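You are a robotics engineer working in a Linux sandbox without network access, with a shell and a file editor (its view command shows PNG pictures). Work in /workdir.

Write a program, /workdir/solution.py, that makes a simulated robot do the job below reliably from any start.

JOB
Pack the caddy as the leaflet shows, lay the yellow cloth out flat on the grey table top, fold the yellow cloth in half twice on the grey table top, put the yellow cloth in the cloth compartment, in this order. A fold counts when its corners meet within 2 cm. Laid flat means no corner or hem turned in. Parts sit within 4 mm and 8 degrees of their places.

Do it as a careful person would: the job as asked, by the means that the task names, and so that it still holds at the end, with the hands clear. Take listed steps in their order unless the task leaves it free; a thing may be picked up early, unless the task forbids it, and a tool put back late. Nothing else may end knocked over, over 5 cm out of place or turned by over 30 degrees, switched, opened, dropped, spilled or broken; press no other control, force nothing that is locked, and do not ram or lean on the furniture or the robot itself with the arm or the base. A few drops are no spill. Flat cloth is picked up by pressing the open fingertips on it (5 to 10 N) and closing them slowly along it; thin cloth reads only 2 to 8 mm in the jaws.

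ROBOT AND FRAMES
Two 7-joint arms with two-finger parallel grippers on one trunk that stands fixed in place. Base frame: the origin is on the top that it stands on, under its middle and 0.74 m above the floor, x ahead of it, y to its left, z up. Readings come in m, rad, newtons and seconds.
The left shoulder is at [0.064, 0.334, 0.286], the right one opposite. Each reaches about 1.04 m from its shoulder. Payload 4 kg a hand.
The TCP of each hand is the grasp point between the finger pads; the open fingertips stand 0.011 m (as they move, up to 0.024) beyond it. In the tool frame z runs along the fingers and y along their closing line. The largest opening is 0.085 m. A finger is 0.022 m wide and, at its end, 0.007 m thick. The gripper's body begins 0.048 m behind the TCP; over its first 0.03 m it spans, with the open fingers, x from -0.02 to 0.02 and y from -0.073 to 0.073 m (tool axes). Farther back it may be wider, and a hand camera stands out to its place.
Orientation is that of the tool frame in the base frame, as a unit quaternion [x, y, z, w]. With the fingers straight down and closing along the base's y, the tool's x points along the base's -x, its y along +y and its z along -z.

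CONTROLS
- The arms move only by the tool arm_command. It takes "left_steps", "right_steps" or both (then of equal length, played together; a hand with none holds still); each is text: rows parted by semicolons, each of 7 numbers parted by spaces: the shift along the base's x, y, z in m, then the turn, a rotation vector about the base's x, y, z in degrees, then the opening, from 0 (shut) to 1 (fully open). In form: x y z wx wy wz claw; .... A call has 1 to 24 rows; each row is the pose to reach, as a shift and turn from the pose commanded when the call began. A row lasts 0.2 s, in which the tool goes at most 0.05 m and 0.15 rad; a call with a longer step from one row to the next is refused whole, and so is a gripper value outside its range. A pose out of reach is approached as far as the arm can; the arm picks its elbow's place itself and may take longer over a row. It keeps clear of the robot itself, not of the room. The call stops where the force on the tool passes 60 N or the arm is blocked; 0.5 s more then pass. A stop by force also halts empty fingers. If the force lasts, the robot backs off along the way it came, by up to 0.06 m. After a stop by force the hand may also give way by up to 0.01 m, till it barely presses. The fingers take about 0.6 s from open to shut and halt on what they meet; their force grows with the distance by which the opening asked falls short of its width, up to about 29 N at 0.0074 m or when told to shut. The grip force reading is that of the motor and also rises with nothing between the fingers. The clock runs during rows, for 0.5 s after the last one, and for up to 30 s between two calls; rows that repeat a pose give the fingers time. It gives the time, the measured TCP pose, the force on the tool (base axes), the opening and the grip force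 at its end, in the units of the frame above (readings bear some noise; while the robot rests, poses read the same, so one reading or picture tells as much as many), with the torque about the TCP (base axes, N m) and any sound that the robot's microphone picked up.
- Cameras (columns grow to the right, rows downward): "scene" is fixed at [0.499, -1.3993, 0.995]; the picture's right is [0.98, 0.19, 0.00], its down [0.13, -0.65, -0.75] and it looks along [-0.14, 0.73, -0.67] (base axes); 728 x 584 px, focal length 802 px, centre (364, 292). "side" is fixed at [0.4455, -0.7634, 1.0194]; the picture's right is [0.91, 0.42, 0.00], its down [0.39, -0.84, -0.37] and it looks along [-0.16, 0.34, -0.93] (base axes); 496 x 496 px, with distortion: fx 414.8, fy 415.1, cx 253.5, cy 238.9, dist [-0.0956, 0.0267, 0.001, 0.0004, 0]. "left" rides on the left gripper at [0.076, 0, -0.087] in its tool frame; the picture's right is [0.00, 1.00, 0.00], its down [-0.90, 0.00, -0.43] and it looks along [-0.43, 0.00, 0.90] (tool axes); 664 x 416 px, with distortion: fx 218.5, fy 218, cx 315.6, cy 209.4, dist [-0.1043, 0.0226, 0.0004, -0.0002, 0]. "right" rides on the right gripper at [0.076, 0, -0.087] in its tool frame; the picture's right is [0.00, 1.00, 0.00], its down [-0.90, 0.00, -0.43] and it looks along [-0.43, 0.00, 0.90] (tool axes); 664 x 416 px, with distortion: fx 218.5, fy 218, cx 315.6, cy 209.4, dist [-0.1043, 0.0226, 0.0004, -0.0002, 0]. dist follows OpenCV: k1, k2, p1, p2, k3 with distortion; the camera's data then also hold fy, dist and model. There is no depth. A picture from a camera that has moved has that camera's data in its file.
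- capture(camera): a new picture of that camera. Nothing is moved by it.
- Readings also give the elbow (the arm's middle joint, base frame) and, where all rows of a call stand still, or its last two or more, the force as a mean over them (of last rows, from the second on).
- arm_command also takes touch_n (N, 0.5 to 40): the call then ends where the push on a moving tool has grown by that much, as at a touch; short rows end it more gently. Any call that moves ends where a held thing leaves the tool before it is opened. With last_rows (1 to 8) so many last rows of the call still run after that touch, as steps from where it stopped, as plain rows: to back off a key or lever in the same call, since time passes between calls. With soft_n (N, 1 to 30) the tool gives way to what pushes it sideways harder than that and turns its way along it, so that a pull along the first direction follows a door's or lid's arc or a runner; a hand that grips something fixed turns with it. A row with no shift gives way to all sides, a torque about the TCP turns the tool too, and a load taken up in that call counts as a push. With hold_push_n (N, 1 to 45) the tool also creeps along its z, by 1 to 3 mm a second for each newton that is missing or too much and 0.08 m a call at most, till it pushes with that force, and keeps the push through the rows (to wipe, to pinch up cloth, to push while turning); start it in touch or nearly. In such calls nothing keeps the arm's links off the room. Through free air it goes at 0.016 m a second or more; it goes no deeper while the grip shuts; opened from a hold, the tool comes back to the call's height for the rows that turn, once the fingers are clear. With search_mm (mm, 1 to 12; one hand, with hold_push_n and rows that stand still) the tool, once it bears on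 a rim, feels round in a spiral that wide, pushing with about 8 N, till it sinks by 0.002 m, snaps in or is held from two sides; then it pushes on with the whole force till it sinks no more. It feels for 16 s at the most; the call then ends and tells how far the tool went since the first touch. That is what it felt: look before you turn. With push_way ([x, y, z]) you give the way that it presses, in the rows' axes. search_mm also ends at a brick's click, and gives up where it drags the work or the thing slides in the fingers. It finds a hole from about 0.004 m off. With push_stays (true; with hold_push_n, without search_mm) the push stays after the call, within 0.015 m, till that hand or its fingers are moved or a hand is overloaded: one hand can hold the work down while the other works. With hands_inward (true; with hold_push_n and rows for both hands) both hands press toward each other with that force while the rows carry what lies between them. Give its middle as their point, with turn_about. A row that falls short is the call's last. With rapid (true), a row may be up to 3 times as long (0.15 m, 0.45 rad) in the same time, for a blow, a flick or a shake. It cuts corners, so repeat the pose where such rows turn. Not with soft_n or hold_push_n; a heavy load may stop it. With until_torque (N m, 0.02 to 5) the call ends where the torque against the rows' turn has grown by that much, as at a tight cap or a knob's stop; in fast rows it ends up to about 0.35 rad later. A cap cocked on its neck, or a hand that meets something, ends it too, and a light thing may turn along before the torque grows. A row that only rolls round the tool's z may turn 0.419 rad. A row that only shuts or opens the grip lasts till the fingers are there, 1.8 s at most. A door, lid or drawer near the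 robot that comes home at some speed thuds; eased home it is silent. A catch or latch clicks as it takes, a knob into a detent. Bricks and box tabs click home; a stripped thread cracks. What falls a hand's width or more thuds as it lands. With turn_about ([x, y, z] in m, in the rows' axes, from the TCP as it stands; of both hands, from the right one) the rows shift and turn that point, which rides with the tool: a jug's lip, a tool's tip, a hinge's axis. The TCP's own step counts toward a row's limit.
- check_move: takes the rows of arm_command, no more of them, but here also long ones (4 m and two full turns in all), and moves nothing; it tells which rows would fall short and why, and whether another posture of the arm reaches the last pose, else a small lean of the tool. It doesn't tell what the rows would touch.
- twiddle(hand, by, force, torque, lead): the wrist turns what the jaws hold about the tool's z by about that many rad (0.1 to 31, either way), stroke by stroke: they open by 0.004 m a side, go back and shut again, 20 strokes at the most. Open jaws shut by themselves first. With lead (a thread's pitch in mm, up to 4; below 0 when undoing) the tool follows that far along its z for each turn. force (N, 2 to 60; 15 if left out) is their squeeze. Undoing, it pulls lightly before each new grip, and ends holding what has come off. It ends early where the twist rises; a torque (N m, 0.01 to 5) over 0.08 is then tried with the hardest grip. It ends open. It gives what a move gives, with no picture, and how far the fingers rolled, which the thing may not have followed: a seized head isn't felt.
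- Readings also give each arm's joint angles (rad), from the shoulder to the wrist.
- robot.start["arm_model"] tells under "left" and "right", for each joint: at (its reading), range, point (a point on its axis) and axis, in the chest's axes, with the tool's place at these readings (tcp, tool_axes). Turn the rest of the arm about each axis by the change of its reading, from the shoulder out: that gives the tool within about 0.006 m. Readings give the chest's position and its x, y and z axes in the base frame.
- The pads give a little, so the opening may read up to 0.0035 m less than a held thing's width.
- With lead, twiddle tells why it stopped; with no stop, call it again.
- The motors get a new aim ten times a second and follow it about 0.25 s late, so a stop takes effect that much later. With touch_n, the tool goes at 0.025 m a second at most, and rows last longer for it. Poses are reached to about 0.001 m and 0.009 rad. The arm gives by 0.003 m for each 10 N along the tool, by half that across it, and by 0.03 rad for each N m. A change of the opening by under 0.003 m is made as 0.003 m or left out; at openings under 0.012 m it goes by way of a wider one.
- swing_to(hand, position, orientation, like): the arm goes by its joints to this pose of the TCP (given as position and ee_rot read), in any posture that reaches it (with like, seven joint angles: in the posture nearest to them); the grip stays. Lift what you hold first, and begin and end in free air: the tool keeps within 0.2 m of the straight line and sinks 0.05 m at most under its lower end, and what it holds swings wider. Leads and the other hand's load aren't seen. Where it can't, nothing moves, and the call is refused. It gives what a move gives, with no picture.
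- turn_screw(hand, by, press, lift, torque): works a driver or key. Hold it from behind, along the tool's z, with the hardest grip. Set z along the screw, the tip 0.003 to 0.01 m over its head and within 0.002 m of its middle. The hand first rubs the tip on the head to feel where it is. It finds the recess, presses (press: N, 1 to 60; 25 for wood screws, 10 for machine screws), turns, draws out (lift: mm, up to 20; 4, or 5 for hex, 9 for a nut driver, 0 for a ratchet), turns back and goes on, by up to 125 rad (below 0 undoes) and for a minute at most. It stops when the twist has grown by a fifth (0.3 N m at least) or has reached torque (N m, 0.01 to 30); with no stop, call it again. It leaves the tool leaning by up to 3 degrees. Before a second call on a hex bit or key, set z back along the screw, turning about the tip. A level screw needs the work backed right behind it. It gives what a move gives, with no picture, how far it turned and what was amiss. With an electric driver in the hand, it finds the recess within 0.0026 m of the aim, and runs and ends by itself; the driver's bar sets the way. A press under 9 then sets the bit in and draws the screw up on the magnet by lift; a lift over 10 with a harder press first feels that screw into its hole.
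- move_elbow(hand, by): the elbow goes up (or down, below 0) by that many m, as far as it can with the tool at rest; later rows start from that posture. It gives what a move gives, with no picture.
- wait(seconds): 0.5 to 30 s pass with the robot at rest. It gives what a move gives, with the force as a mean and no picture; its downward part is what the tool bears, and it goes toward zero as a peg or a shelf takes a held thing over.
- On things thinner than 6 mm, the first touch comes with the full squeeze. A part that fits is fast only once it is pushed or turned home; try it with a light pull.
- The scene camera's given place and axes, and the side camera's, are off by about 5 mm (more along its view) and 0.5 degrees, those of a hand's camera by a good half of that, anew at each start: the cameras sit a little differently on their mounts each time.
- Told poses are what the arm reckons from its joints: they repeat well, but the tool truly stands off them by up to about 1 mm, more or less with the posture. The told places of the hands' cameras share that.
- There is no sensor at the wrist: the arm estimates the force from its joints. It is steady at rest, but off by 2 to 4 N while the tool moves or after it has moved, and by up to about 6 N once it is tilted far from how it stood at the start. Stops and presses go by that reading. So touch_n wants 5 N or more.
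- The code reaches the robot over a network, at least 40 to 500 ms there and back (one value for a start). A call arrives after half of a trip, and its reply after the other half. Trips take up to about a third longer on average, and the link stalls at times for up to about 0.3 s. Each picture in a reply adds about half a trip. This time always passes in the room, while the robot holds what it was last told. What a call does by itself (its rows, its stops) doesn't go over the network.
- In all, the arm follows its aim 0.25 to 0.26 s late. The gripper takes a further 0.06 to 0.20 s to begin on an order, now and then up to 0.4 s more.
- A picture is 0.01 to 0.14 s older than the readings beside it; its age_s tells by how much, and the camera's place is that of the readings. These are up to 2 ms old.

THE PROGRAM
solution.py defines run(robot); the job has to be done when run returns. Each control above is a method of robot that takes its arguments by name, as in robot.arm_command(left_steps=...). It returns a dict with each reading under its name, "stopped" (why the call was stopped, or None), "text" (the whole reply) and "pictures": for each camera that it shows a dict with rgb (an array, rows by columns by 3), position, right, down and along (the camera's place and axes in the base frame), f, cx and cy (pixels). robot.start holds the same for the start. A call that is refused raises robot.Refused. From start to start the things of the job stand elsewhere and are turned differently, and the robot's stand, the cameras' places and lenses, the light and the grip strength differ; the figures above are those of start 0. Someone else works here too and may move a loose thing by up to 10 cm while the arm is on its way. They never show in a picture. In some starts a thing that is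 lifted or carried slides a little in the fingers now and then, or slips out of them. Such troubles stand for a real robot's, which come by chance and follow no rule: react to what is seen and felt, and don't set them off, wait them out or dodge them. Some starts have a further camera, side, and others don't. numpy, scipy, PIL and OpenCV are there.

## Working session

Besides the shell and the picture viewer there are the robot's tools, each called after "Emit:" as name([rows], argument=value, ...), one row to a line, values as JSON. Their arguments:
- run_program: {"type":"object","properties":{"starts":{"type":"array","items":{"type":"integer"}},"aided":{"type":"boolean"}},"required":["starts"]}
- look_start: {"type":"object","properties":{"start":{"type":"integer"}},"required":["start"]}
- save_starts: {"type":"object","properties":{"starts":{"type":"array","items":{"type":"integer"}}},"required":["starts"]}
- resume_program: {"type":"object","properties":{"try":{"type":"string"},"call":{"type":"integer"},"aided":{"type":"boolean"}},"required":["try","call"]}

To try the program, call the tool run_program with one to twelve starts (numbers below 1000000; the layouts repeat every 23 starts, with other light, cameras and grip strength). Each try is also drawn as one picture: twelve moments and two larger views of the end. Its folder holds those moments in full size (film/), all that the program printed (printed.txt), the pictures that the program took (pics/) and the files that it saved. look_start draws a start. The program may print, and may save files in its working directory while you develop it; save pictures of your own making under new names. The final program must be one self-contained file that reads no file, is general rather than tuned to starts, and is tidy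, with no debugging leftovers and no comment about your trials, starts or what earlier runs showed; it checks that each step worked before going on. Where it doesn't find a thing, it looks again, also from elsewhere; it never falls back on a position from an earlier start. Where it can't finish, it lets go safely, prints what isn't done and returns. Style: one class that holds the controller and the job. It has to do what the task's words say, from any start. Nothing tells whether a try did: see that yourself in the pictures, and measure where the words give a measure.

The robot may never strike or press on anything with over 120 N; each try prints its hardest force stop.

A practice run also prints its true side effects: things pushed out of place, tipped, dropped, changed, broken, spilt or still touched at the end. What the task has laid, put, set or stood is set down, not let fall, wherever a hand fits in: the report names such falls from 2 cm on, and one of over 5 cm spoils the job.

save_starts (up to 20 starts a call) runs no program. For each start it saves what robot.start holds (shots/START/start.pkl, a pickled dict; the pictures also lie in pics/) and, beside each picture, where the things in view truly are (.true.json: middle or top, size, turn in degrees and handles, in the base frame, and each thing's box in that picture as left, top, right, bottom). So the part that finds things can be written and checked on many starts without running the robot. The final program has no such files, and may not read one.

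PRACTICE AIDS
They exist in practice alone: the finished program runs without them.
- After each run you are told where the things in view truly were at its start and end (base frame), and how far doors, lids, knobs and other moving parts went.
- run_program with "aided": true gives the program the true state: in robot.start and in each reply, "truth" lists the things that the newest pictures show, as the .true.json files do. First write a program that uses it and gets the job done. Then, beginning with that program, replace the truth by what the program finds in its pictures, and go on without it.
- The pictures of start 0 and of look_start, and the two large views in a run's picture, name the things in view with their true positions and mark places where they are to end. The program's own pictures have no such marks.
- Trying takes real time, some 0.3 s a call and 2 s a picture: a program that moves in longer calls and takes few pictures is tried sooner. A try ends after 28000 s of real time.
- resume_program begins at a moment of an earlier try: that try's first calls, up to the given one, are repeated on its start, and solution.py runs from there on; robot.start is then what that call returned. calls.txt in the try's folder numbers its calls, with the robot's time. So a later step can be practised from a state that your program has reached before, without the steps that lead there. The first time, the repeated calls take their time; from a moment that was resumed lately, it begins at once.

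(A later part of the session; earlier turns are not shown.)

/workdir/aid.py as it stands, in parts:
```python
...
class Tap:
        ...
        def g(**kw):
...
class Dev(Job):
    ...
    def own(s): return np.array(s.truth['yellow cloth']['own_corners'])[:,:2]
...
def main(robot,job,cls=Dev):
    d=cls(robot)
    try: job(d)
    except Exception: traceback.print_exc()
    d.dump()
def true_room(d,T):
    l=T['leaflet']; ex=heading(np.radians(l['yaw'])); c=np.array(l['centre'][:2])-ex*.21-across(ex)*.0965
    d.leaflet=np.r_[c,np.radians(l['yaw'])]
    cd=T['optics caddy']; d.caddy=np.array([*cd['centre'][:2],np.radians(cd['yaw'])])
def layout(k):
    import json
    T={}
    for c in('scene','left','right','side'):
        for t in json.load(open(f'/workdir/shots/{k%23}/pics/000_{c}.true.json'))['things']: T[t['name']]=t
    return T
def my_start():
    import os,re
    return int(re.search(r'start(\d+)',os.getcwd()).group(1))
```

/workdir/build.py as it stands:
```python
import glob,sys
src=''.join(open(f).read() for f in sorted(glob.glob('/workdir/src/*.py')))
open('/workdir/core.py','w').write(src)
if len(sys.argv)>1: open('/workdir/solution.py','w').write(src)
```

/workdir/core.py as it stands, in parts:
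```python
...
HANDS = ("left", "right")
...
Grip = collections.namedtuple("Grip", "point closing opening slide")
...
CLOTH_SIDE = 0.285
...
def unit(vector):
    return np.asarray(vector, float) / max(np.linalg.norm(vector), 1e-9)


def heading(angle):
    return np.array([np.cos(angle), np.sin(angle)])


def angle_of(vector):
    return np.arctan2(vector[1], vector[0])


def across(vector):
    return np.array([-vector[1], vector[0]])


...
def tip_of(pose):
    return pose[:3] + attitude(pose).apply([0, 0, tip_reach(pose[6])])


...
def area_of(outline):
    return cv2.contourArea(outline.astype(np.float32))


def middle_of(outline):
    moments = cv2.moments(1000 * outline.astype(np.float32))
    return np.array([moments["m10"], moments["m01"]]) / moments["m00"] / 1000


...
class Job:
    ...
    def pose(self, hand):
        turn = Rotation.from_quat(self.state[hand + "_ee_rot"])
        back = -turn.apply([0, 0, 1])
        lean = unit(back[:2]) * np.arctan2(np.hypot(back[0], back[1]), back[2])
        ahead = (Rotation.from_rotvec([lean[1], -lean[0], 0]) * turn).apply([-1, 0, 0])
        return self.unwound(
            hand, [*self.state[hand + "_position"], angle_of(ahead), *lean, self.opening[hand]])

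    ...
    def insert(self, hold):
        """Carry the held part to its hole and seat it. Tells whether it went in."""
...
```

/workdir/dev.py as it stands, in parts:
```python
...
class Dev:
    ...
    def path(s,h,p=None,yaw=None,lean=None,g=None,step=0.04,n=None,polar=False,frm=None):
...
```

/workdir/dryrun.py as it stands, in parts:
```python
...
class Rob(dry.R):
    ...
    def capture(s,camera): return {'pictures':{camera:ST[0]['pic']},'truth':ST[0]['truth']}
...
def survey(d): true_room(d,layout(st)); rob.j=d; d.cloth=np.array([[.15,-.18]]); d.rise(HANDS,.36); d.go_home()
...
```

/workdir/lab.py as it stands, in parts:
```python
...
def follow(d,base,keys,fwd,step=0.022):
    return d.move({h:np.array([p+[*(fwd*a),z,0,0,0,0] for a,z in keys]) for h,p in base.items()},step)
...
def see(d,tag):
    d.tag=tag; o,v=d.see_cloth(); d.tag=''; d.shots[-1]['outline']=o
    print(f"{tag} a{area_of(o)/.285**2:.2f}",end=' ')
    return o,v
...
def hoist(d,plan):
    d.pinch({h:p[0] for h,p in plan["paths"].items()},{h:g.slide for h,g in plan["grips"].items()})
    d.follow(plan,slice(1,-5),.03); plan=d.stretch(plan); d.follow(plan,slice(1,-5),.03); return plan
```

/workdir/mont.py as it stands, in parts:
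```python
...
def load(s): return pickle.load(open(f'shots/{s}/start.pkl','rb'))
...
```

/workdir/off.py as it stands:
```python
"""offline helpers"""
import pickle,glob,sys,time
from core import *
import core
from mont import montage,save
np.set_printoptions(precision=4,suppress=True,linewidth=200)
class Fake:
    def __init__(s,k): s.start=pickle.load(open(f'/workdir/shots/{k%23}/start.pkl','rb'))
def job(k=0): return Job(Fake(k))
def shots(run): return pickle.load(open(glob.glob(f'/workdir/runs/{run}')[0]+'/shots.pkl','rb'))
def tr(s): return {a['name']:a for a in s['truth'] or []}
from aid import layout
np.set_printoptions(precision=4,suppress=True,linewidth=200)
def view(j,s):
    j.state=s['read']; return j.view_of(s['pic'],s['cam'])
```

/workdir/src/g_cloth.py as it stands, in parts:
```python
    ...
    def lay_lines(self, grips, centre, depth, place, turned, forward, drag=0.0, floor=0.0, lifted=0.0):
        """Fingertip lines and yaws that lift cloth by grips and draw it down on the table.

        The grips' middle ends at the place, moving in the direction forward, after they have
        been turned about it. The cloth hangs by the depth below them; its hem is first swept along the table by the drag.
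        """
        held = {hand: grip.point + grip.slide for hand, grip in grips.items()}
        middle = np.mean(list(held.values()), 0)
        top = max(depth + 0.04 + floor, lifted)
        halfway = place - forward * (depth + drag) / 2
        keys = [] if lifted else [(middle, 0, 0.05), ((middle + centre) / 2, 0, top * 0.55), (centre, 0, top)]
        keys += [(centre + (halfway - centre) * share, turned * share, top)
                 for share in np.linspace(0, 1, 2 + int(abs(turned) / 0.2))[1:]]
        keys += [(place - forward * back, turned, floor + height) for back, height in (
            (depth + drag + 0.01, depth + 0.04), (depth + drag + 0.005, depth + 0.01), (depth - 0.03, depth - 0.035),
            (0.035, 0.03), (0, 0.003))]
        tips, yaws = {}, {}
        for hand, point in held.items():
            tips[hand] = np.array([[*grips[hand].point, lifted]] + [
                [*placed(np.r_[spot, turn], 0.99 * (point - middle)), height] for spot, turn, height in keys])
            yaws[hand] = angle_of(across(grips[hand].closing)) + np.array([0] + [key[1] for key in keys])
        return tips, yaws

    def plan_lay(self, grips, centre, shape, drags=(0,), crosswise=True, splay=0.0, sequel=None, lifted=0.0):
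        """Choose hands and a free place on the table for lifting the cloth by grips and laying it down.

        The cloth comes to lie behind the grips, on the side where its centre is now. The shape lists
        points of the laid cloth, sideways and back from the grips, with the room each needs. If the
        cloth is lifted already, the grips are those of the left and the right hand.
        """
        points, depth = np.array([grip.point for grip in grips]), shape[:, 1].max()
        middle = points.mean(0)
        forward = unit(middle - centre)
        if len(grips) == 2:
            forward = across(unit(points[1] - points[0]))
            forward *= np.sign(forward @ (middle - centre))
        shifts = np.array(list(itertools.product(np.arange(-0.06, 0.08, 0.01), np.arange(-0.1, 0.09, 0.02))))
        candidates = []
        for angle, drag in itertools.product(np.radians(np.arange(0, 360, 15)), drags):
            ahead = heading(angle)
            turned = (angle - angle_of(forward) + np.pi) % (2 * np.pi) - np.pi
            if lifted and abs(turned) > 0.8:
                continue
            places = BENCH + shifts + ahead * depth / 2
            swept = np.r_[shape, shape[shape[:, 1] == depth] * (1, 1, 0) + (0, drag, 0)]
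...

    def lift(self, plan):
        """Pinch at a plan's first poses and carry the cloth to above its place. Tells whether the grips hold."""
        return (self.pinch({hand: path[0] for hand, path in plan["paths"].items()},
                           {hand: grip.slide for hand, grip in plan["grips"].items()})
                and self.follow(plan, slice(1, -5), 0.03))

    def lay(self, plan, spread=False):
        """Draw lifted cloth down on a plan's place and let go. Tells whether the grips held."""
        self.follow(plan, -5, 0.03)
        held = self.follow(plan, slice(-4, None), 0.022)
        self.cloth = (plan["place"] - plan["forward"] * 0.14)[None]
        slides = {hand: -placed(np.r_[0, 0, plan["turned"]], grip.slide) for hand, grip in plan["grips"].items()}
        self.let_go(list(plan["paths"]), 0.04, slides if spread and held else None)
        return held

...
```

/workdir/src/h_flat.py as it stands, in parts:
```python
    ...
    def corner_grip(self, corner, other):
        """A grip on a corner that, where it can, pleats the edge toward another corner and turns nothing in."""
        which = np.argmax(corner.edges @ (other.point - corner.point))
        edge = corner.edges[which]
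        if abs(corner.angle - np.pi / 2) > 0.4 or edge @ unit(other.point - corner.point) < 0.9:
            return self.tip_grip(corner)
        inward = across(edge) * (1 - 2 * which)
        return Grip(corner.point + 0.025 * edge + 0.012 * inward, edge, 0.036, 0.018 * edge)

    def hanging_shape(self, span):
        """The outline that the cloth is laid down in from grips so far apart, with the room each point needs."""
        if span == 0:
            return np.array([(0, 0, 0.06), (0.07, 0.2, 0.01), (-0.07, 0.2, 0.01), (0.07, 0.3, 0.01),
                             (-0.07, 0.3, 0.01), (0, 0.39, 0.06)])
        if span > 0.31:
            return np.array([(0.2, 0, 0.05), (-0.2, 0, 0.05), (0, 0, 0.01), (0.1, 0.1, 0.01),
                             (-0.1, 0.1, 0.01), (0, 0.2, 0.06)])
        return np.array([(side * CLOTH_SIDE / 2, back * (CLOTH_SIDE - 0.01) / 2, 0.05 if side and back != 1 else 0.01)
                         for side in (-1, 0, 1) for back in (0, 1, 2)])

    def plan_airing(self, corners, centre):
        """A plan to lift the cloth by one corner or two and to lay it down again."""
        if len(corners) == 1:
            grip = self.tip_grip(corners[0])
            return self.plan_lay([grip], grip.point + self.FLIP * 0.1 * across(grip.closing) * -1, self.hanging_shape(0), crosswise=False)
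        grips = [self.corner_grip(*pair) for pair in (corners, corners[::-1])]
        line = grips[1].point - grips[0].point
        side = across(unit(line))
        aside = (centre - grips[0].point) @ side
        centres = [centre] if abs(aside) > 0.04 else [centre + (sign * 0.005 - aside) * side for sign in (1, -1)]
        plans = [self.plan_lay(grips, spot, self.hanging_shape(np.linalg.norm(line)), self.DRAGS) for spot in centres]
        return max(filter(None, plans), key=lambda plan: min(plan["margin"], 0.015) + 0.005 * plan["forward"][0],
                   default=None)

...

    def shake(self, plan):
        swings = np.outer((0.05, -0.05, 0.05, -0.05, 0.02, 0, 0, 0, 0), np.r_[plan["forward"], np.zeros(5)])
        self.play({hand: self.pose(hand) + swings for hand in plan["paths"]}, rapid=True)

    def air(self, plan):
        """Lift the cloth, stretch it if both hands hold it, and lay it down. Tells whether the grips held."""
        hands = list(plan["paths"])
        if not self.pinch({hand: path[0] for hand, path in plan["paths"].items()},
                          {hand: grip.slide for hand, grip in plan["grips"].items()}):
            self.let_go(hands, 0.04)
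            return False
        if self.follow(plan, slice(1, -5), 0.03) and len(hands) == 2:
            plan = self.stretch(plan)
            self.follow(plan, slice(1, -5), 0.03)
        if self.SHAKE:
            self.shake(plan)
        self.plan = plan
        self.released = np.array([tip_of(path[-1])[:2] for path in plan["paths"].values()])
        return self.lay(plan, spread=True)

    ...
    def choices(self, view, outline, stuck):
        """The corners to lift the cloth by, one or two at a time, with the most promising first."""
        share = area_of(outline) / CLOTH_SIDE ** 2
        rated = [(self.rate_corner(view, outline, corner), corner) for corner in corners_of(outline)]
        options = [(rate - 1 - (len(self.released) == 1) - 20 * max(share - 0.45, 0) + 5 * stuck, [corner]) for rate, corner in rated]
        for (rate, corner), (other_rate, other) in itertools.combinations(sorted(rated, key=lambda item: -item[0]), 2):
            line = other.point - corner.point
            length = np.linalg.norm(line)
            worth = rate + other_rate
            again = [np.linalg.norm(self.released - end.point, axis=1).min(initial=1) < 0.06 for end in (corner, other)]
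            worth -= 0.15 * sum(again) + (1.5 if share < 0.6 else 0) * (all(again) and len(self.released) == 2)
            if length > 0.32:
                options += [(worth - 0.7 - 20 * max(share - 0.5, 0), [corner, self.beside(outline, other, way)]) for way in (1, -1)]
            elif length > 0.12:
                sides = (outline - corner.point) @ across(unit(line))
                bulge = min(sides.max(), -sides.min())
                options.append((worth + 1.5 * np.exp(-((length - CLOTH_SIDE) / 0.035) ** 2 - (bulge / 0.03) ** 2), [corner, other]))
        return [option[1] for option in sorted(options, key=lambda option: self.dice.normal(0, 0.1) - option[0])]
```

View /workdir/v/a.png

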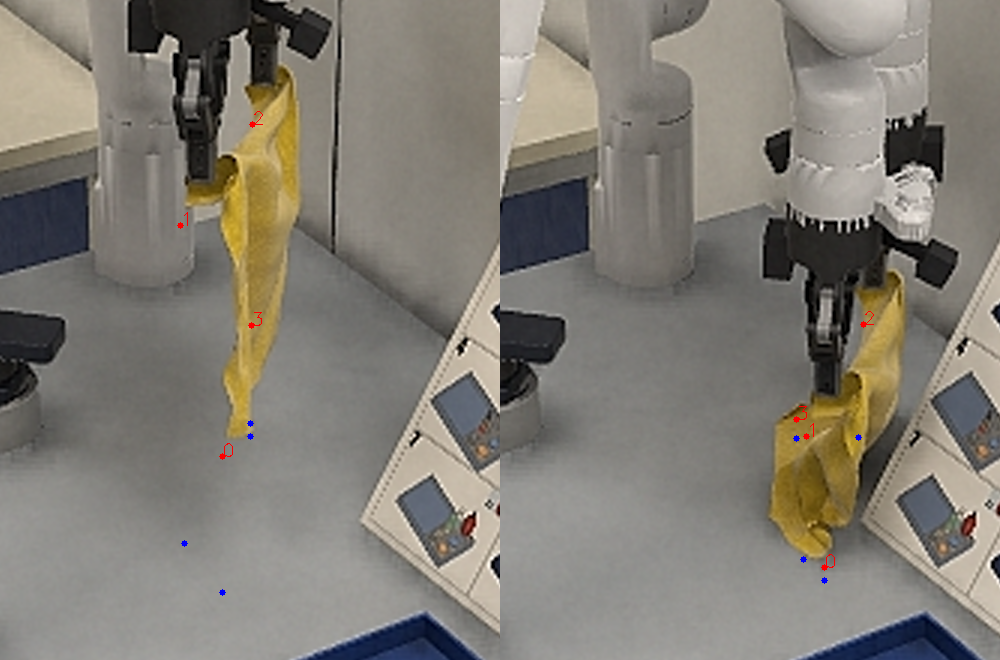

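```bash
cd /workdir && cat > /tmp/a.py <<'E'
import sys,glob,re; sys.path.insert(0,'/workdir')
from off import *
J=job()
for r in sorted(glob.glob('runs/037_*')):
    S=pickle.load(open(r+'/shots.pkl','rb')); out=[]
    for i,s in enumerate(S):
        if 'outline' in s: last=s
        if s['tag']!='hang': continue
        c=tr(s).get('yellow cloth')
        if not c: continue
        J.state=s['read']; J.opening={h:0 for h in HANDS}; P={h:J.pose(h) for h in HANDS}; T=np.array([tip_of(P[h]) for h in HANDS]); C=np.array(c['own_corners'])
        if len(last['grips'])==1:
            k=np.linalg.norm(T[:,:2]-c['centre'][:2],axis=1).argmin(); out.append(f"one:{(T[k,2]-C[:,2].min())*100:.0f}"); continue
        m=T.mean(0); f=across(unit((T[0]-T[1])[:2])); f*=np.sign(f@(m-c['centre'])[:2]); o=np.argsort(C[:,2])[:2]
        kind=''.join('e' if np.abs(g.slide).sum()>0 else 't' for g in last['grips'])
        out.append(f"{kind}{np.linalg.norm(T[0]-T[1])*100:.0f}:h{(m[2]-C[o[0],2])*100:.0f},{(m[2]-C[o[1],2])*100:.0f} lag{(m-C[o[0]])[:2]@f*100:.0f},{(m-C[o[1]])[:2]@f*100:.0f} L{P['left'][4:6]@f*10:.0f},{P['right'][4:6]@f*10:.0f}")
    print(r[-2:],' | '.join(out))
E
python3 /tmp/a.py
```

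```text
13 tt11:h24,23 lag1,-3 L0,-1 | tt35:h18,9 lag2,4 L-0,-0 | et21:h23,20 lag-0,2 L-0,-0 | et22:h22,21 lag0,5 L0,-0 | et20:h23,21 lag1,4 L0,0 | ee20:h22,22 lag-1,7 L3,0 | ee19:h22,18 lag7,-2 L0,-0 | ee19:h22,18 lag7,-3 L0,0
14 one:27 | tt25:h21,9 lag-2,-2 L1,0 | ee20:h24,23 lag0,-1 L-0,-0 | ee20:h23,21 lag1,-1 L-0,-0 | ee20:h22,22 lag1,2 L0,-0 | ee20:h22,20 lag-1,1 L2,6 | ee20:h21,21 lag1,2 L1,6 | ee20:h23,23 lag-0,-1 L-0,0
15 one:35 | one:32 | tt32:h16,9 lag-0,0 L-0,0 | et20:h23,19 lag-0,8 L-0,-0 | ee20:h32,23 lag8,-2 L1,-0 | te33:h15,14 lag1,6 L0,-0 | one:35 | one:33
16 one:33 | te24:h23,14 lag1,-2 L1,-0 | ee22:h21,13 lag2,-1 L0,0 | ee20:h23,21 lag1,2 L4,0 | ee19:h21,20 lag1,5 L-0,0 | ee20:h23,21 lag1,2 L2,4 | ee20:h23,22 lag5,2 L-0,0
17 te20:h10,10 lag1,4 L0,0 | one:31 | tt32:h17,10 lag-3,-3 L0,-0 | tt31:h12,7 lag-6,-1 L0,-0 | te20:h23,22 lag5,3 L-0,0 | ee20:h23,20 lag1,4 L0,6 | ee20:h23,22 lag2,-1 L0,0 | ee20:h23,20 lag2,2 L1,6
18 one:28 | te27:h19,10 lag0,4 L0,0 | te19:h23,20 lag-0,-5 L-0,-0 | ee20:h23,21 lag0,2 L0,-0 | ee20:h23,22 lag3,1 L3,0 | ee20:h25,21 lag-0,2 L4,0 | ee20:h24,22 lag1,2 L6,0 | ee20:h24,21 lag1,1 L6,-0
19 one:31 | ee22:h16,11 lag6,4 L1,-0 | ee17:h26,22 lag2,7 L0,2 | ee20:h24,23 lag2,3 L0,0 | ee20:h24,24 lag1,1 L-0,0 | ee20:h23,23 lag2,2 L0,-0 | ee20:h23,20 lag1,-1 L1,5 | ee20:h23,23 lag5,3 L2,4
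20 one:31 | et34:h15,14 lag4,-0 L0,-0 | ee20:h23,2 lag2,-2 L0,-0 | et20:h24,21 lag1,-4 L1,-0 | ee18:h25,22 lag-0,2 L0,0 | ee20:h22,21 lag0,-2 L0,0 | ee20:h23,22 lag-0,1 L0,-0 | ee20:h22,22 lag1,2 L2,0
21 one:29 | one:34 | et34:h12,10 lag-5,9 L0,-0 | ee20:h23,21 lag4,1 L5,-0 | ee20:h24,22 lag-0,4 L1,4 | ee20:h23,22 lag2,-1 L1,-0 | ee20:h23,23 lag3,3 L0,1
22 ee26:h17,8 lag3,4 L3,0 | et17:h23,18 lag3,1 L0,0 | ee20:h23,21 lag6,4 L0,-0 | ee20:h23,22 lag2,2 L6,0 | ee20:h25,22 lag2,4 L-0,0 | ee20:h23,22 lag0,2 L6,0 | ee19:h24,19 lag1,1 L0,0 | ee20:h23,19 lag2,-2 L2,6
```

```bash
cd /workdir && grep -v swing runs/039_start14/log.txt | sed -n 4,34p | cut -c1-170; grep -B14 -A6 'cap 14 ' runs/037_start14/log.txt | cut -c1-170
```

```text
[4]  t=196 rt=5 l n=17 p=[0.1111, 0.0924, 0.1511] F=[0.9, 1.4, 2.2] w=0.0369 g=0.0 q=[0.3, 0.4, -0.6, 2.3, -0.3, 0.8, 2.0] ev=0.35 
[4]  t=196 rt=5 r n=17 p=[0.0769, -0.1259, 0.1107] F=[1.1, 2.0, 0.2] w=0.0363 g=0.0 q=[0.9, 0.5, -0.0, 2.3, -0.5, 0.9, -0.3] ev=-0.00 
[5] move_ t=198 rt=2 l n=1 p=[0.1115, 0.0925, 0.1514] F=[1.4, 1.3, 2.0] w=0.0369 g=0.1 q=[0.5, 0.3, -0.4, 2.3, -0.4, 0.9, 2.1] ev=0.32 
[6]  t=199 rt=1 l n=2 p=[0.0745, 0.0958, 0.1102] F=[2.2, 1.1, 2.7] w=0.0369 g=0.1 q=[0.5, 0.5, -0.5, 2.4, -0.5, 0.7, 2.5] ev=0.35 
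[6]  t=199 rt=1 r n=2 p=[0.0778, -0.1245, 0.1094] F=[0.2, 1.6, 0.9] w=0.0363 g=0.1 q=[0.9, 0.5, -0.0, 2.3, -0.5, 0.9, -0.3] ev=-0.00 
[7] move_ t=200 rt=2 l n=1 p=[0.0742, 0.0958, 0.1103] F=[2.5, 1.2, 2.0] w=0.0369 g=0.0 q=[0.6, 0.5, -0.3, 2.4, -0.6, 0.7, 2.6] ev=0.32 
[8]  t=202 rt=3 l n=3 p=[0.0738, 0.0968, 0.0392] F=[1.3, 1.7, 2.7] w=0.0369 g=0.1 q=[0.5, 0.8, -0.4, 2.4, -0.6, 0.4, 2.7] ev=0.36 
[8]  t=202 rt=3 r n=3 p=[0.0773, -0.1254, 0.0395] F=[1.5, 1.1, 1.7] w=0.0363 g=0.0 q=[0.8, 0.7, -0.1, 2.4, -0.6, 0.6, -0.1] ev=0.08 
[9] move_ t=203 rt=2 l n=1 p=[0.0741, 0.0968, 0.0396] F=[0.5, 1.9, 2.0] w=0.0369 g=0.1 q=[0.6, 0.7, -0.3, 2.4, -0.8, 0.4, 2.9] ev=0.34 
[10]  t=204 rt=2 l n=1 p=[0.0742, 0.0961, 0.0292] F=[1.9, 2.7, 2.9] w=0.0369 g=0.1 q=[0.6, 0.8, -0.3, 2.4, -0.8, 0.4, 2.9] ev=0.35 
[10]  t=204 rt=2 r n=1 p=[0.0778, -0.1248, 0.0288] F=[0.9, 0.2, 0.8] w=0.0363 g=0.1 q=[0.8, 0.7, -0.1, 2.4, -0.6, 0.6, -0.1] ev=0.09 
[11]  t=205 rt=4 l n=2 p=[0.0736, 0.0959, 0.0276] F=[1.2, 1.8, 3.5] w=0.0369 g=0.0 q=[0.6, 0.8, -0.4, 2.4, -0.8, 0.4, 2.9] ev=0.35 
[11]  t=205 rt=4 r n=2 p=[0.0766, -0.1248, 0.0268] F=[1.4, 1.7, 1.4] w=0.0363 g=0.0 q=[0.8, 0.7, -0.1, 2.4, -0.7, 0.6, -0.1] ev=0.09 
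[12]  t=207 rt=10 l n=8 p=[0.0738, 0.0787, 0.0269] F=[0.6, 4.0, 7.5] w=0.0015 g=25.3 q=[0.6, 0.8, -0.3, 2.4, -0.8, 0.4, 2.8] ev=0.33 
[12]  t=207 rt=10 r n=8 p=[0.0722, -0.108, 0.0274] F=[2.2, -0.7, 7.8] w=0.0021 g=27.4 q=[0.8, 0.7, -0.1, 2.3, -0.7, 0.6, -0.2] ev=0.10 
[13]  t=208 rt=5 l n=2 p=[0.0743, 0.0776, 0.0292] F=[1.2, 3.1, 2.9] w=0.0015 g=25.0 q=[0.6, 0.8, -0.4, 2.4, -0.7, 0.4, 2.8] ev=0.34 
[13]  t=208 rt=5 r n=2 p=[0.0724, -0.1071, 0.0296] F=[1.3, 0.0, 1.8] w=0.0021 g=27.3 q=[0.8, 0.7, -0.1, 2.3, -0.7, 0.6, -0.2] ev=0.09 
[14]  t=212 rt=17 l n=15 p=[0.2328, 0.0913, 0.3391] F=[-0.5, 2.1, -0.3] w=0.0015 g=25.3 q=[0.8, -0.0, -0.2, 1.8, -0.0, 1.4, 2.0] ev=0.28 
[14]  t=212 rt=17 r n=15 p=[0.2316, -0.0907, 0.3397] F=[1.0, 0.4, -0.1] w=0.0021 g=26.8 q=[1.0, 0.0, 0.1, 1.7, -0.1, 1.5, -0.7] ev=-0.17 
[15]  t=214 rt=8 l n=17 p=[0.2331, 0.0966, 0.3397] F=[0.5, 0.2, 0.2] w=0.0015 g=24.8 q=[0.8, -0.0, -0.2, 1.8, -0.0, 1.4, 2.1] ev=0.28 stopped in row 6 (right hand): the f
[15]  t=214 rt=8 r n=17 p=[0.2315, -0.0964, 0.34] F=[0.7, 2.7, -0.3] w=0.0021 g=27.1 q=[1.0, 0.0, 0.1, 1.7, -0.1, 1.5, -0.7] ev=-0.18 stopped in row 6 (right hand): the f
[16]  t=215 rt=4 l n=1 p=[0.2331, 0.0936, 0.3382] F=[1.7, 2.1, 0.8] w=0.0015 g=25.5 q=[0.8, -0.0, -0.2, 1.8, -0.0, 1.4, 2.0] ev=0.28 
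[16]  t=215 rt=4 r n=1 p=[0.2307, -0.0932, 0.3396] F=[1.3, 0.3, 0.7] w=0.0021 g=27.6 q=[1.0, 0.0, 0.1, 1.7, -0.1, 1.5, -0.7] ev=-0.18 
[17]  t=216 rt=5 l n=2 p=[0.232, 0.0925, 0.3394] F=[1.6, 1.8, 0.0] w=0.0015 g=25.3 q=[0.8, -0.0, -0.2, 1.8, -0.0, 1.4, 2.0] ev=0.28 
[17]  t=216 rt=5 r n=2 p=[0.2277, -0.0928, 0.339] F=[1.0, 0.9, -0.1] w=0.0021 g=27.9 q=[1.0, -0.0, 0.1, 1.8, 0.0, 1.4, -0.8] ev=-0.21 
[18] cap 1 scene hang ([[0.268, -0.171, 0.133], [0.219, -0.109, 0.298], [0.228, 0.094, 0.292], [0.233, 0.072, 0.114]], 0.16)
[20] cap 2 scene hang ([[0.271, -0.171, 0.133], [0.219, -0.109, 0.298], [0.228, 0.094, 0.292], [0.232, 0.073, 0.114]], 0.16)
[21]  t=241 rt=15 l n=10 p=[0.2321, 0.0924, 0.3394] F=[1.0, 1.7, 1.2] w=0.0015 g=25.3 q=[0.7, -0.0, -0.2, 1.8, -0.0, 1.4, 2.0] ev=0.28 
[21]  t=241 rt=15 r n=10 p=[0.228, -0.0925, 0.339] F=[-0.4, 2.4, -0.8] w=0.0021 g=27.7 q=[1.0, -0.0, 0.0, 1.8, -0.0, 1.4, -0.8] ev=-0.21 
[22] cap 3 scene hang ([[0.27, -0.167, 0.127], [0.219, -0.108, 0.297], [0.228, 0.094, 0.292], [0.233, 0.076, 0.113]], 0.16)
[23]  t=246 rt=21 l n=17 p=[0.3326, 0.0925, 0.1637] F=[-0.6, 1.6, 1.4] w=0.0015 g=25.4 q=[0.6, 0.3, -0.1, 2.0, 0.0, 0.8, 2.2] ev=0.30 
[87]  t=199 rt=2 r n=2 p=[0.073, -0.1326, 0.0266] F=[1.6, 2.0, 2.7] w=0.0363 g=0.4 q=[0.8, 0.7, -0.1, 2.4, -0.7, 0.6, -0.1] ev=0.09 
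[88]  t=201 rt=8 l n=8 p=[0.0717, 0.0755, 0.0269] F=[0.3, 4.8, 7.5] w=0.0015 g=23.6 q=[0.6, 0.8, -0.4, 2.4, -0.6, 0.4, 2.6] ev=0.35 
[88]  t=201 rt=8 r n=8 p=[0.0679, -0.1156, 0.027] F=[1.0, -1.8, 7.0] w=0.0021 g=24.0 q=[0.8, 0.7, -0.1, 2.4, -0.7, 0.6, -0.1] ev=0.09 
[89] move_ t=203 rt=6 l n=1 p=[0.072, 0.0747, 0.0272] F=[0.4, 4.0, 8.7] w=0.0015 g=23.8 q=[0.8, 0.8, -0.2, 2.4, -0.9, 0.5, 3.0] ev=0.29 
[90]  t=204 rt=4 l n=2 p=[0.0719, 0.0751, 0.0288] F=[1.8, 2.0, 1.8] w=0.0015 g=23.6 q=[0.7, 0.7, -0.2, 2.4, -0.9, 0.5, 3.0] ev=0.29 
[90]  t=204 rt=4 r n=2 p=[0.069, -0.1153, 0.028] F=[-0.4, -0.3, 0.6] w=0.0021 g=24.4 q=[0.8, 0.7, -0.1, 2.4, -0.7, 0.6, -0.1] ev=0.09 
[91]  t=208 rt=15 l n=15 p=[0.2258, 0.074, 0.34] F=[-1.2, 1.8, 0.0] w=0.0015 g=23.5 q=[0.9, 0.0, 0.0, 1.7, -0.1, 1.5, 2.1] ev=0.28 
[91]  t=208 rt=15 r n=15 p=[0.2247, -0.1128, 0.3414] F=[0.8, 1.4, 0.1] w=0.0021 g=24.7 q=[0.9, 0.1, 0.2, 1.7, -0.2, 1.6, -0.6] ev=-0.16 
[92]  t=210 rt=8 l n=24 p=[0.226, 0.0838, 0.3415] F=[-0.2, -0.1, 0.5] w=0.0015 g=23.2 q=[0.9, 0.0, 0.1, 1.7, -0.1, 1.5, 2.2] ev=0.28 stopped in row 8 (left hand): the for
[92]  t=210 rt=8 r n=24 p=[0.2246, -0.1226, 0.3419] F=[0.6, 3.7, -0.5] w=0.0021 g=24.6 q=[0.9, 0.1, 0.2, 1.7, -0.2, 1.6, -0.6] ev=-0.17 stopped in row 8 (left hand): the 
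[93]  t=211 rt=2 l n=1 p=[0.2257, 0.0808, 0.3403] F=[0.9, 2.2, 1.1] w=0.0015 g=23.4 q=[0.9, 0.0, 0.0, 1.7, -0.1, 1.5, 2.2] ev=0.28 
[93]  t=211 rt=2 r n=1 p=[0.2241, -0.1199, 0.3418] F=[0.6, 0.6, 0.5] w=0.0021 g=24.3 q=[0.9, 0.1, 0.2, 1.7, -0.2, 1.6, -0.6] ev=-0.16 
[94]  t=213 rt=4 l n=3 p=[0.2223, 0.0789, 0.3417] F=[1.4, 2.3, -0.3] w=0.0015 g=23.5 q=[1.0, -0.0, -0.0, 1.8, 0.0, 1.4, 2.0] ev=0.28 
[94]  t=213 rt=4 r n=3 p=[0.2187, -0.1181, 0.342] F=[1.3, 1.1, 0.7] w=0.0021 g=24.3 q=[1.0, -0.1, 0.1, 1.8, 0.0, 1.4, -0.8] ev=-0.23 
[95] cap 14 scene hang ([[0.211, -0.169, 0.105], [0.219, -0.133, 0.3], [0.211, 0.089, 0.309], [0.228, 0.061, 0.087]], 0.15)
[96]  t=216 rt=9 l n=6 p=[0.3899, 0.0788, 0.3391] F=[-1.2, 1.4, 0.9] w=0.0015 g=23.3 q=[0.7, 0.2, 0.1, 1.5, -0.0, 1.4, 2.4] ev=0.29 
[96]  t=216 rt=9 r n=6 p=[0.3839, -0.1191, 0.3384] F=[0.4, 0.9, 0.0] w=0.0021 g=24.0 q=[0.8, 0.2, 0.2, 1.6, -0.0, 1.4, -0.4] ev=-0.11 
[97]  t=221 rt=23 l n=22 p=[0.074, 0.0813, 0.0285] F=[2.0, 1.3, 1.8] w=0.0015 g=23.0 q=[0.7, 0.7, -0.4, 2.4, -0.6, 0.3, 2.6] ev=0.30 
[97]  t=221 rt=23 r n=22 p=[0.0728, -0.1187, 0.0291] F=[0.6, 1.6, 1.3] w=0.0021 g=24.5 q=[0.8, 0.7, -0.1, 2.4, -0.7, 0.6, -0.1] ev=0.09 
[98]  t=223 rt=9 l n=8 p=[0.0707, 0.0983, 0.0268] F=[1.3, 0.2, 1.8] w=0.0399 g=0.2 q=[0.6, 0.7, -0.4, 2.5, -0.6, 0.2, 2.6] ev=0.32 
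[98]  t=223 rt=9 r n=8 p=[0.0727, -0.137, 0.0261] F=[2.5, 2.7, 0.9] w=0.0399 g=0.3 q=[0.8, 0.7, -0.1, 2.4, -0.7, 0.5, -0.1] ev=0.09 
```

```bash
cd /workdir && python3 - <<'E'
p='src/g_cloth.py'; s=open(p).read()
s=s.replace('''            (depth + drag + 0.01, depth + 0.04), (depth + drag + 0.005, depth + 0.01), (depth - 0.03, depth - 0.035),
            (0.035, 0.03), (0, 0.003))]''','''            (depth + drag - 0.015, top - floor), (depth + drag - 0.015, depth - 0.02), (depth - 0.035, depth - 0.085),
            (0.055, 0.03), (0.02, 0.008), (0, 0.003))]''')
s=s.replace('self.follow(plan, -5, 0.03)','self.follow(plan, -6, 0.03)').replace('slice(-4, None)','slice(-5, None)').replace('slice(1, -5)','slice(1, -6)')
a=s.index('    def lift(self, plan):'); b=s.index('    def lay(self, plan')
s=s[:a]+s[b:]
open(p,'w').write(s)
p='src/h_flat.py'; s=open(p).read(); s=s.replace('slice(1, -5)','slice(1, -6)'); open(p,'w').write(s)
p='lab.py'; s=open(p).read(); s=s.replace('slice(1,-5)','slice(1,-6)'); open(p,'w').write(s)
E
python3 build.py; cat > t15.py <<'E'
import time
from off import *
from aid import true_room,layout
J=job()
for k in range(0,23,2):
    true_room(J,layout(k)); out=[]
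    for ang in (0,90,180,270):
        c=np.array([.2,0]); f=heading(np.radians(ang)); s=across(f)
        G=[Grip(c+f*.13+sg*s*.1175,-sg*s,.036,-sg*s*.018) for sg in (1,-1)]
        t=time.time(); p=J.plan_lay(G,c,J.hanging_shape(.2),(.02,.05,.08,.11))
        out.append(f"f{np.degrees(angle_of(p['forward'])):4.0f} d{p['drag']*100:2.0f} m{p['margin']*1000:3.0f} c{(p['place']-p['forward']*.13).round(2)} {time.time()-t:.0f}s" if p else 'none')
    print(k,J.leaflet[:2].round(2),' | '.join(out))
E
python3 t15.py
```

```text
0 [ 0.43 -0.14] f   0 d11 m 25 c[ 0.29 -0.08] 0s | f 165 d11 m 15 c[ 0.21 -0.02] 0s | f 165 d11 m 20 c[ 0.21 -0.02] 0s | f 165 d11 m 15 c[ 0.21 -0.02] 0s
2 [ 0.38 -0.06] f -15 d 8 m 19 c[ 0.26 -0.  ] 0s | f 180 d11 m 15 c[0.19 0.  ] 0s | f 180 d11 m 23 c[0.19 0.  ] 0s | f 180 d11 m 15 c[0.19 0.  ] 0s
4 [ 0.37 -0.04] f   0 d 8 m 23 c[ 0.25 -0.08] 0s | f  90 d11 m 15 c[0.23 0.01] 0s | f 180 d 8 m 21 c[0.19 0.02] 0s | f -90 d11 m 15 c[ 0.22 -0.03] 0s
6 [ 0.39 -0.08] f -15 d11 m 18 c[ 0.28 -0.  ] 0s | f 180 d11 m 15 c[ 0.19 -0.02] 0s | f 180 d11 m 20 c[ 0.19 -0.02] 0s | f 180 d11 m 15 c[ 0.19 -0.02] 0s
8 [ 0.46 -0.14] f   0 d11 m 21 c[ 0.31 -0.06] 0s | f 165 d11 m 15 c[ 0.21 -0.02] 0s | f 180 d11 m 23 c[ 0.2  -0.04] 0s | f 180 d11 m 15 c[ 0.2  -0.04] 0s
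10 [ 0.35 -0.05] f -15 d 5 m 23 c[ 0.23 -0.  ] 0s | f  90 d11 m 15 c[0.22 0.01] 0s | f  90 d11 m 26 c[0.22 0.01] 0s | f -90 d11 m 15 c[ 0.21 -0.03] 0s
12 [ 0.36 -0.05] f -15 d 8 m 21 c[ 0.25 -0.  ] 0s | f  90 d11 m 15 c[0.23 0.01] 0s | f 180 d 8 m 21 c[0.19 0.02] 0s | f -90 d11 m 15 c[ 0.22 -0.03] 0s
14 [ 0.34 -0.08] f -15 d 5 m 11 c[ 0.23 -0.  ] 0s | f  90 d11 m 15 c[0.22 0.01] 0s | f  90 d11 m 26 c[0.22 0.01] 0s | f -90 d11 m 15 c[ 0.22 -0.03] 0s
16 [ 0.42 -0.13] f   0 d11 m 20 c[ 0.3  -0.08] 0s | f 165 d11 m 15 c[0.21 0.  ] 0s | f 165 d11 m 20 c[0.21 0.  ] 0s | f 165 d11 m 15 c[0.21 0.  ] 0s
18 [ 0.38 -0.05] f -15 d 8 m 21 c[ 0.25 -0.  ] 0s | f  90 d11 m 15 c[0.23 0.01] 0s | f 180 d 8 m 20 c[0.2  0.02] 0s | f 180 d 8 m 15 c[0.2  0.02] 0s
20 [ 0.44 -0.13] f   0 d11 m 21 c[ 0.31 -0.06] 0s | f 165 d11 m 15 c[0.22 0.  ] 0s | f 180 d11 m 23 c[ 0.2  -0.04] 0s | f 180 d11 m 15 c[ 0.2  -0.04] 0s
22 [ 0.35 -0.02] f -75 d11 m 19 c[ 0.22 -0.01] 0s | f  90 d11 m 15 c[0.21 0.05] 0s | f 180 d 5 m 20 c[0.19 0.04] 0s | f -90 d11 m 15 c[ 0.21 -0.01] 0s
```

```bash
cd /workdir && python3 - <<'E'
p='src/g_cloth.py'; s=open(p).read()
s=s.replace("sequel=None, lifted=0.0):","sequel=None, lifted=0.0, flip=False):")
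s=s.replace("            forward *= np.sign(forward @ (middle - centre))\n","            forward *= np.sign(forward @ (middle - centre)) * (-1 if flip else 1)\n")
open(p,'w').write(s)
p='src/h_flat.py'; s=open(p).read()
s=s.replace("return Grip(corner.point + 0.025 * edge + 0.012 * inward, edge, 0.036, 0.018 * edge)","return Grip(corner.point + (0.007 + self.W / 2) * edge + 0.012 * inward, edge, self.W, self.W / 2 * edge)")
s=s.replace('''        return np.array([(side * CLOTH_SIDE / 2, back * (CLOTH_SIDE - 0.01) / 2, 0.05 if side and back != 1 else 0.01)
                         for side in (-1, 0, 1) for back in (0, 1, 2)])''','''        return np.array([(side * CLOTH_SIDE / 4, back * (CLOTH_SIDE - 0.01) / 4, 0.05 if abs(side) == 2 and back % 4 == 0 else 0.01)
                         for side in range(-2, 3) for back in range(5)])''')
s=s.replace("def plan_airing(self, corners, centre):","def plan_airing(self, corners, centre, flip=False):")
s=s.replace("grip.point + self.FLIP * 0.1 * across(grip.closing) * -1","grip.point - 0.1 * across(grip.closing)")
s=s.replace("self.DRAGS) for spot in centres]","self.DRAGS, flip=flip) for spot in centres]")
a=s.index('    def shake('); b=s.index('    def air(')
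s=s[:a]+s[b:]
s=s.replace("        if self.SHAKE:\n            self.shake(plan)\n","")
s=s.replace("(1.5 if share < 0.6 else 0) *","(1.5 if share < 0.6 else 0.6) *")
open(p,'w').write(s)
E
python3 build.py; cat > solution.py <<'E'
import sys; sys.path.insert(0,'/workdir')
from lab import *
class D(Dev):
    def lay(s,plan,**k):
        s.tag='hang'; s.robot.capture(camera='scene'); s.tag=''; return Dev.lay(s,plan,**k)
def job(d):
    d.survey(); rng=np.random.default_rng(my_start()); hist=[]; N=11
    for i in range(N+1):
        o,v=see(d,f'S{i}'); a=area_of(o)/.285**2; hist.append(a); shot=d.shots[-1]
        if i==N: break
        d.W=.036; d.DRAGS=(.02,.05,.08,.11); flip=False
        if a>.7:
            d.W=(.026,.036)[rng.integers(2)]; flip=rng.random()<.2
            if rng.random()<.25: d.DRAGS=(.03,)
        stuck=a<.6 and len(hist)>2 and max(hist[-2:])<hist[-3]+.05
        if stuck: hist=[]
        for n,pick in enumerate(d.choices(v,o,stuck)[:8]):
            plan=d.plan_airing(pick,middle_of(o),flip)
            if plan: break
        C=d.own(); ids=''.join(str(np.linalg.norm(C-k.point,axis=1).argmin()) if np.linalg.norm(C-k.point,axis=1).min()<.02 else '-' for k in pick)
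        shot['grips']=list(plan['grips'].values()); d.span=0; d.plan=plan
        r=d.air(plan); p=d.plan; shot['act']=dict(W=d.W,flip=flip,drag=p['drag'],f=p['forward'],ok=r,span=d.span)
        print(f"[{ids}]w{d.W*1000:.0f} s{d.span*100:.0f} f{np.degrees(angle_of(p['forward'])):.0f} d{p['drag']*100:.0f}"+' flip'*flip,'' if r else 'FAIL',end='| ')
def run(robot): main(robot,job,D)
E
python3 dryrun.py 1 035/1:6,7,8,9 035/10:7,9 037/14:13,15,17
```

```text
S0 a0.21 [02]w36 s25 f-90 d11 | S1 a0.39 [12]w36 s37 f15 d11 | S2 a0.84 [12]w26 s37 f0 d3 | S3 a0.89 [10]w36 s37 f180 d11 | S4 a0.38 [0]w36 s0 f90 d0 | S5 a0.46 [23]w36 s0 f-165 d8 FAIL| S6 a0.91 [21]w36 s37 f180 d11 | S7 a0.90 [01]w26 s37 f180 d3 | S8 a0.96 [21]w36 s37 f150 d11 | S9 a0.21 [02]w36 s0 f-90 d11 FAIL| S10 a0.39 [1]w36 s0 f90 d0 FAIL| S11 a0.84 
```

```bash
cd /workdir && grep -n -A12 'cap' /tmp/dry_start1/log.txt | tail -50 | cut -c1-110 | tail -32
```

```text
204-[116]  t=0 rt=0 r n=12 p=[np.float64(0.14102999999999977), np.float64(-0.20219000000000004), np.float64(0.
205-[117]  t=0 rt=0 l n=8 p=[np.float64(0.14258999999999986), np.float64(0.18343000000000007), np.float64(0.02
206-[117]  t=0 rt=0 r n=8 p=[np.float64(0.14275999999999978), np.float64(-0.22011000000000003), np.float64(0.0
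207-[118]  t=0 rt=0 l n=2 p=[np.float64(0.14258999999999986), np.float64(0.18343000000000007), np.float64(0.11
--
238:[134] cap 14 scene hang ([[0.109, -0.147, 0.001], [0.204, -0.171, 0.001], [0.333, -0.166, 0.001], [0.2, -0
239-[135]  t=0 rt=0 l n=4 p=[np.float64(0.3357699999999999), np.float64(0.16374000000000002), np.float64(0.338
240-[135]  t=0 rt=0 r n=4 p=[np.float64(0.3342299999999998), np.float64(-0.20373999999999998), np.float64(0.33
241-[136]  t=0 rt=0 l n=22 p=[np.float64(0.1339299999999999), np.float64(0.16636000000000004), np.float64(0.02
242-[136]  t=0 rt=0 r n=22 p=[np.float64(0.1325999999999998), np.float64(-0.20473999999999998), np.float64(0.0
243-[137]  t=0 rt=0 l n=8 p=[np.float64(0.13138999999999992), np.float64(0.17911000000000005), np.float64(0.02
244-[137]  t=0 rt=0 r n=8 p=[np.float64(0.1316299999999998), np.float64(-0.21769999999999998), np.float64(0.02
245-[138]  t=0 rt=0 l n=2 p=[np.float64(0.13138999999999992), np.float64(0.17911000000000005), np.float64(0.11
246-[138]  t=0 rt=0 r n=2 p=[np.float64(0.1316299999999998), np.float64(-0.21769999999999998), np.float64(0.11
247-[139]  t=0 rt=0 l n=12 p=[np.float64(0.2994499999999999), np.float64(0.16605000000000006), np.float64(0.36
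248-[139]  t=0 rt=0 r n=12 p=[np.float64(0.3468399999999998), np.float64(-0.37354), np.float64(0.36)] F=[0.0, 
249-[140] swing t=0 rt=0 r n=1 p=[np.float64(0.3468399999999998), np.float64(-0.37354), np.float64(0.36)] F=[0
250-[141]  t=0 rt=0 l n=13 p=[np.float64(0.2994499999999999), np.float64(0.16605000000000006), np.float64(0.36
--
276:[154] cap 16 scene hang ([[0.109, -0.147, 0.001], [0.204, -0.171, 0.001], [0.333, -0.166, 0.001], [0.2, -0
277-[155]  t=0 rt=0 l n=5 p=[np.float64(0.47873999999999983), np.float64(0.02246000000000009), np.float64(0.34
278-[155]  t=0 rt=0 r n=5 p=[np.float64(0.29591999999999985), np.float64(-0.29572), np.float64(0.33875)] F=[0.
279-[156]  t=0 rt=0 l n=13 p=[np.float64(0.38488999999999984), np.float64(0.07668000000000008), np.float64(0.1
280-[156]  t=0 rt=0 r n=13 p=[np.float64(0.20547999999999983), np.float64(-0.24241999999999997), np.float64(0.
281-[157]  t=0 rt=0 l n=12 p=[np.float64(0.22944999999999985), np.float64(0.16648000000000007), np.float64(0.0
282-[157]  t=0 rt=0 r n=12 p=[np.float64(0.02797999999999984), np.float64(-0.14325999999999997), np.float64(0.
283-[158]  t=0 rt=0 l n=8 p=[np.float64(0.23825999999999986), np.float64(0.18218000000000006), np.float64(0.02
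284-[158]  t=0 rt=0 r n=8 p=[np.float64(0.02131999999999984), np.float64(-0.15997999999999996), np.float64(0.0
285-[159]  t=0 rt=0 l n=2 p=[np.float64(0.23825999999999986), np.float64(0.18218000000000006), np.float64(0.11
286-[159]  t=0 rt=0 r n=2 p=[np.float64(0.02131999999999984), np.float64(-0.15997999999999996), np.float64(0.1
287-[160]  t=0 rt=0 l n=7 p=[np.float64(0.2994499999999999), np.float64(0.16605000000000006), np.float64(0.36)
288-[161]  t=0 rt=0 l n=1 p=[np.float64(0.2994499999999999), np.float64(0.16605000000000006), np.float64(0.36)
```

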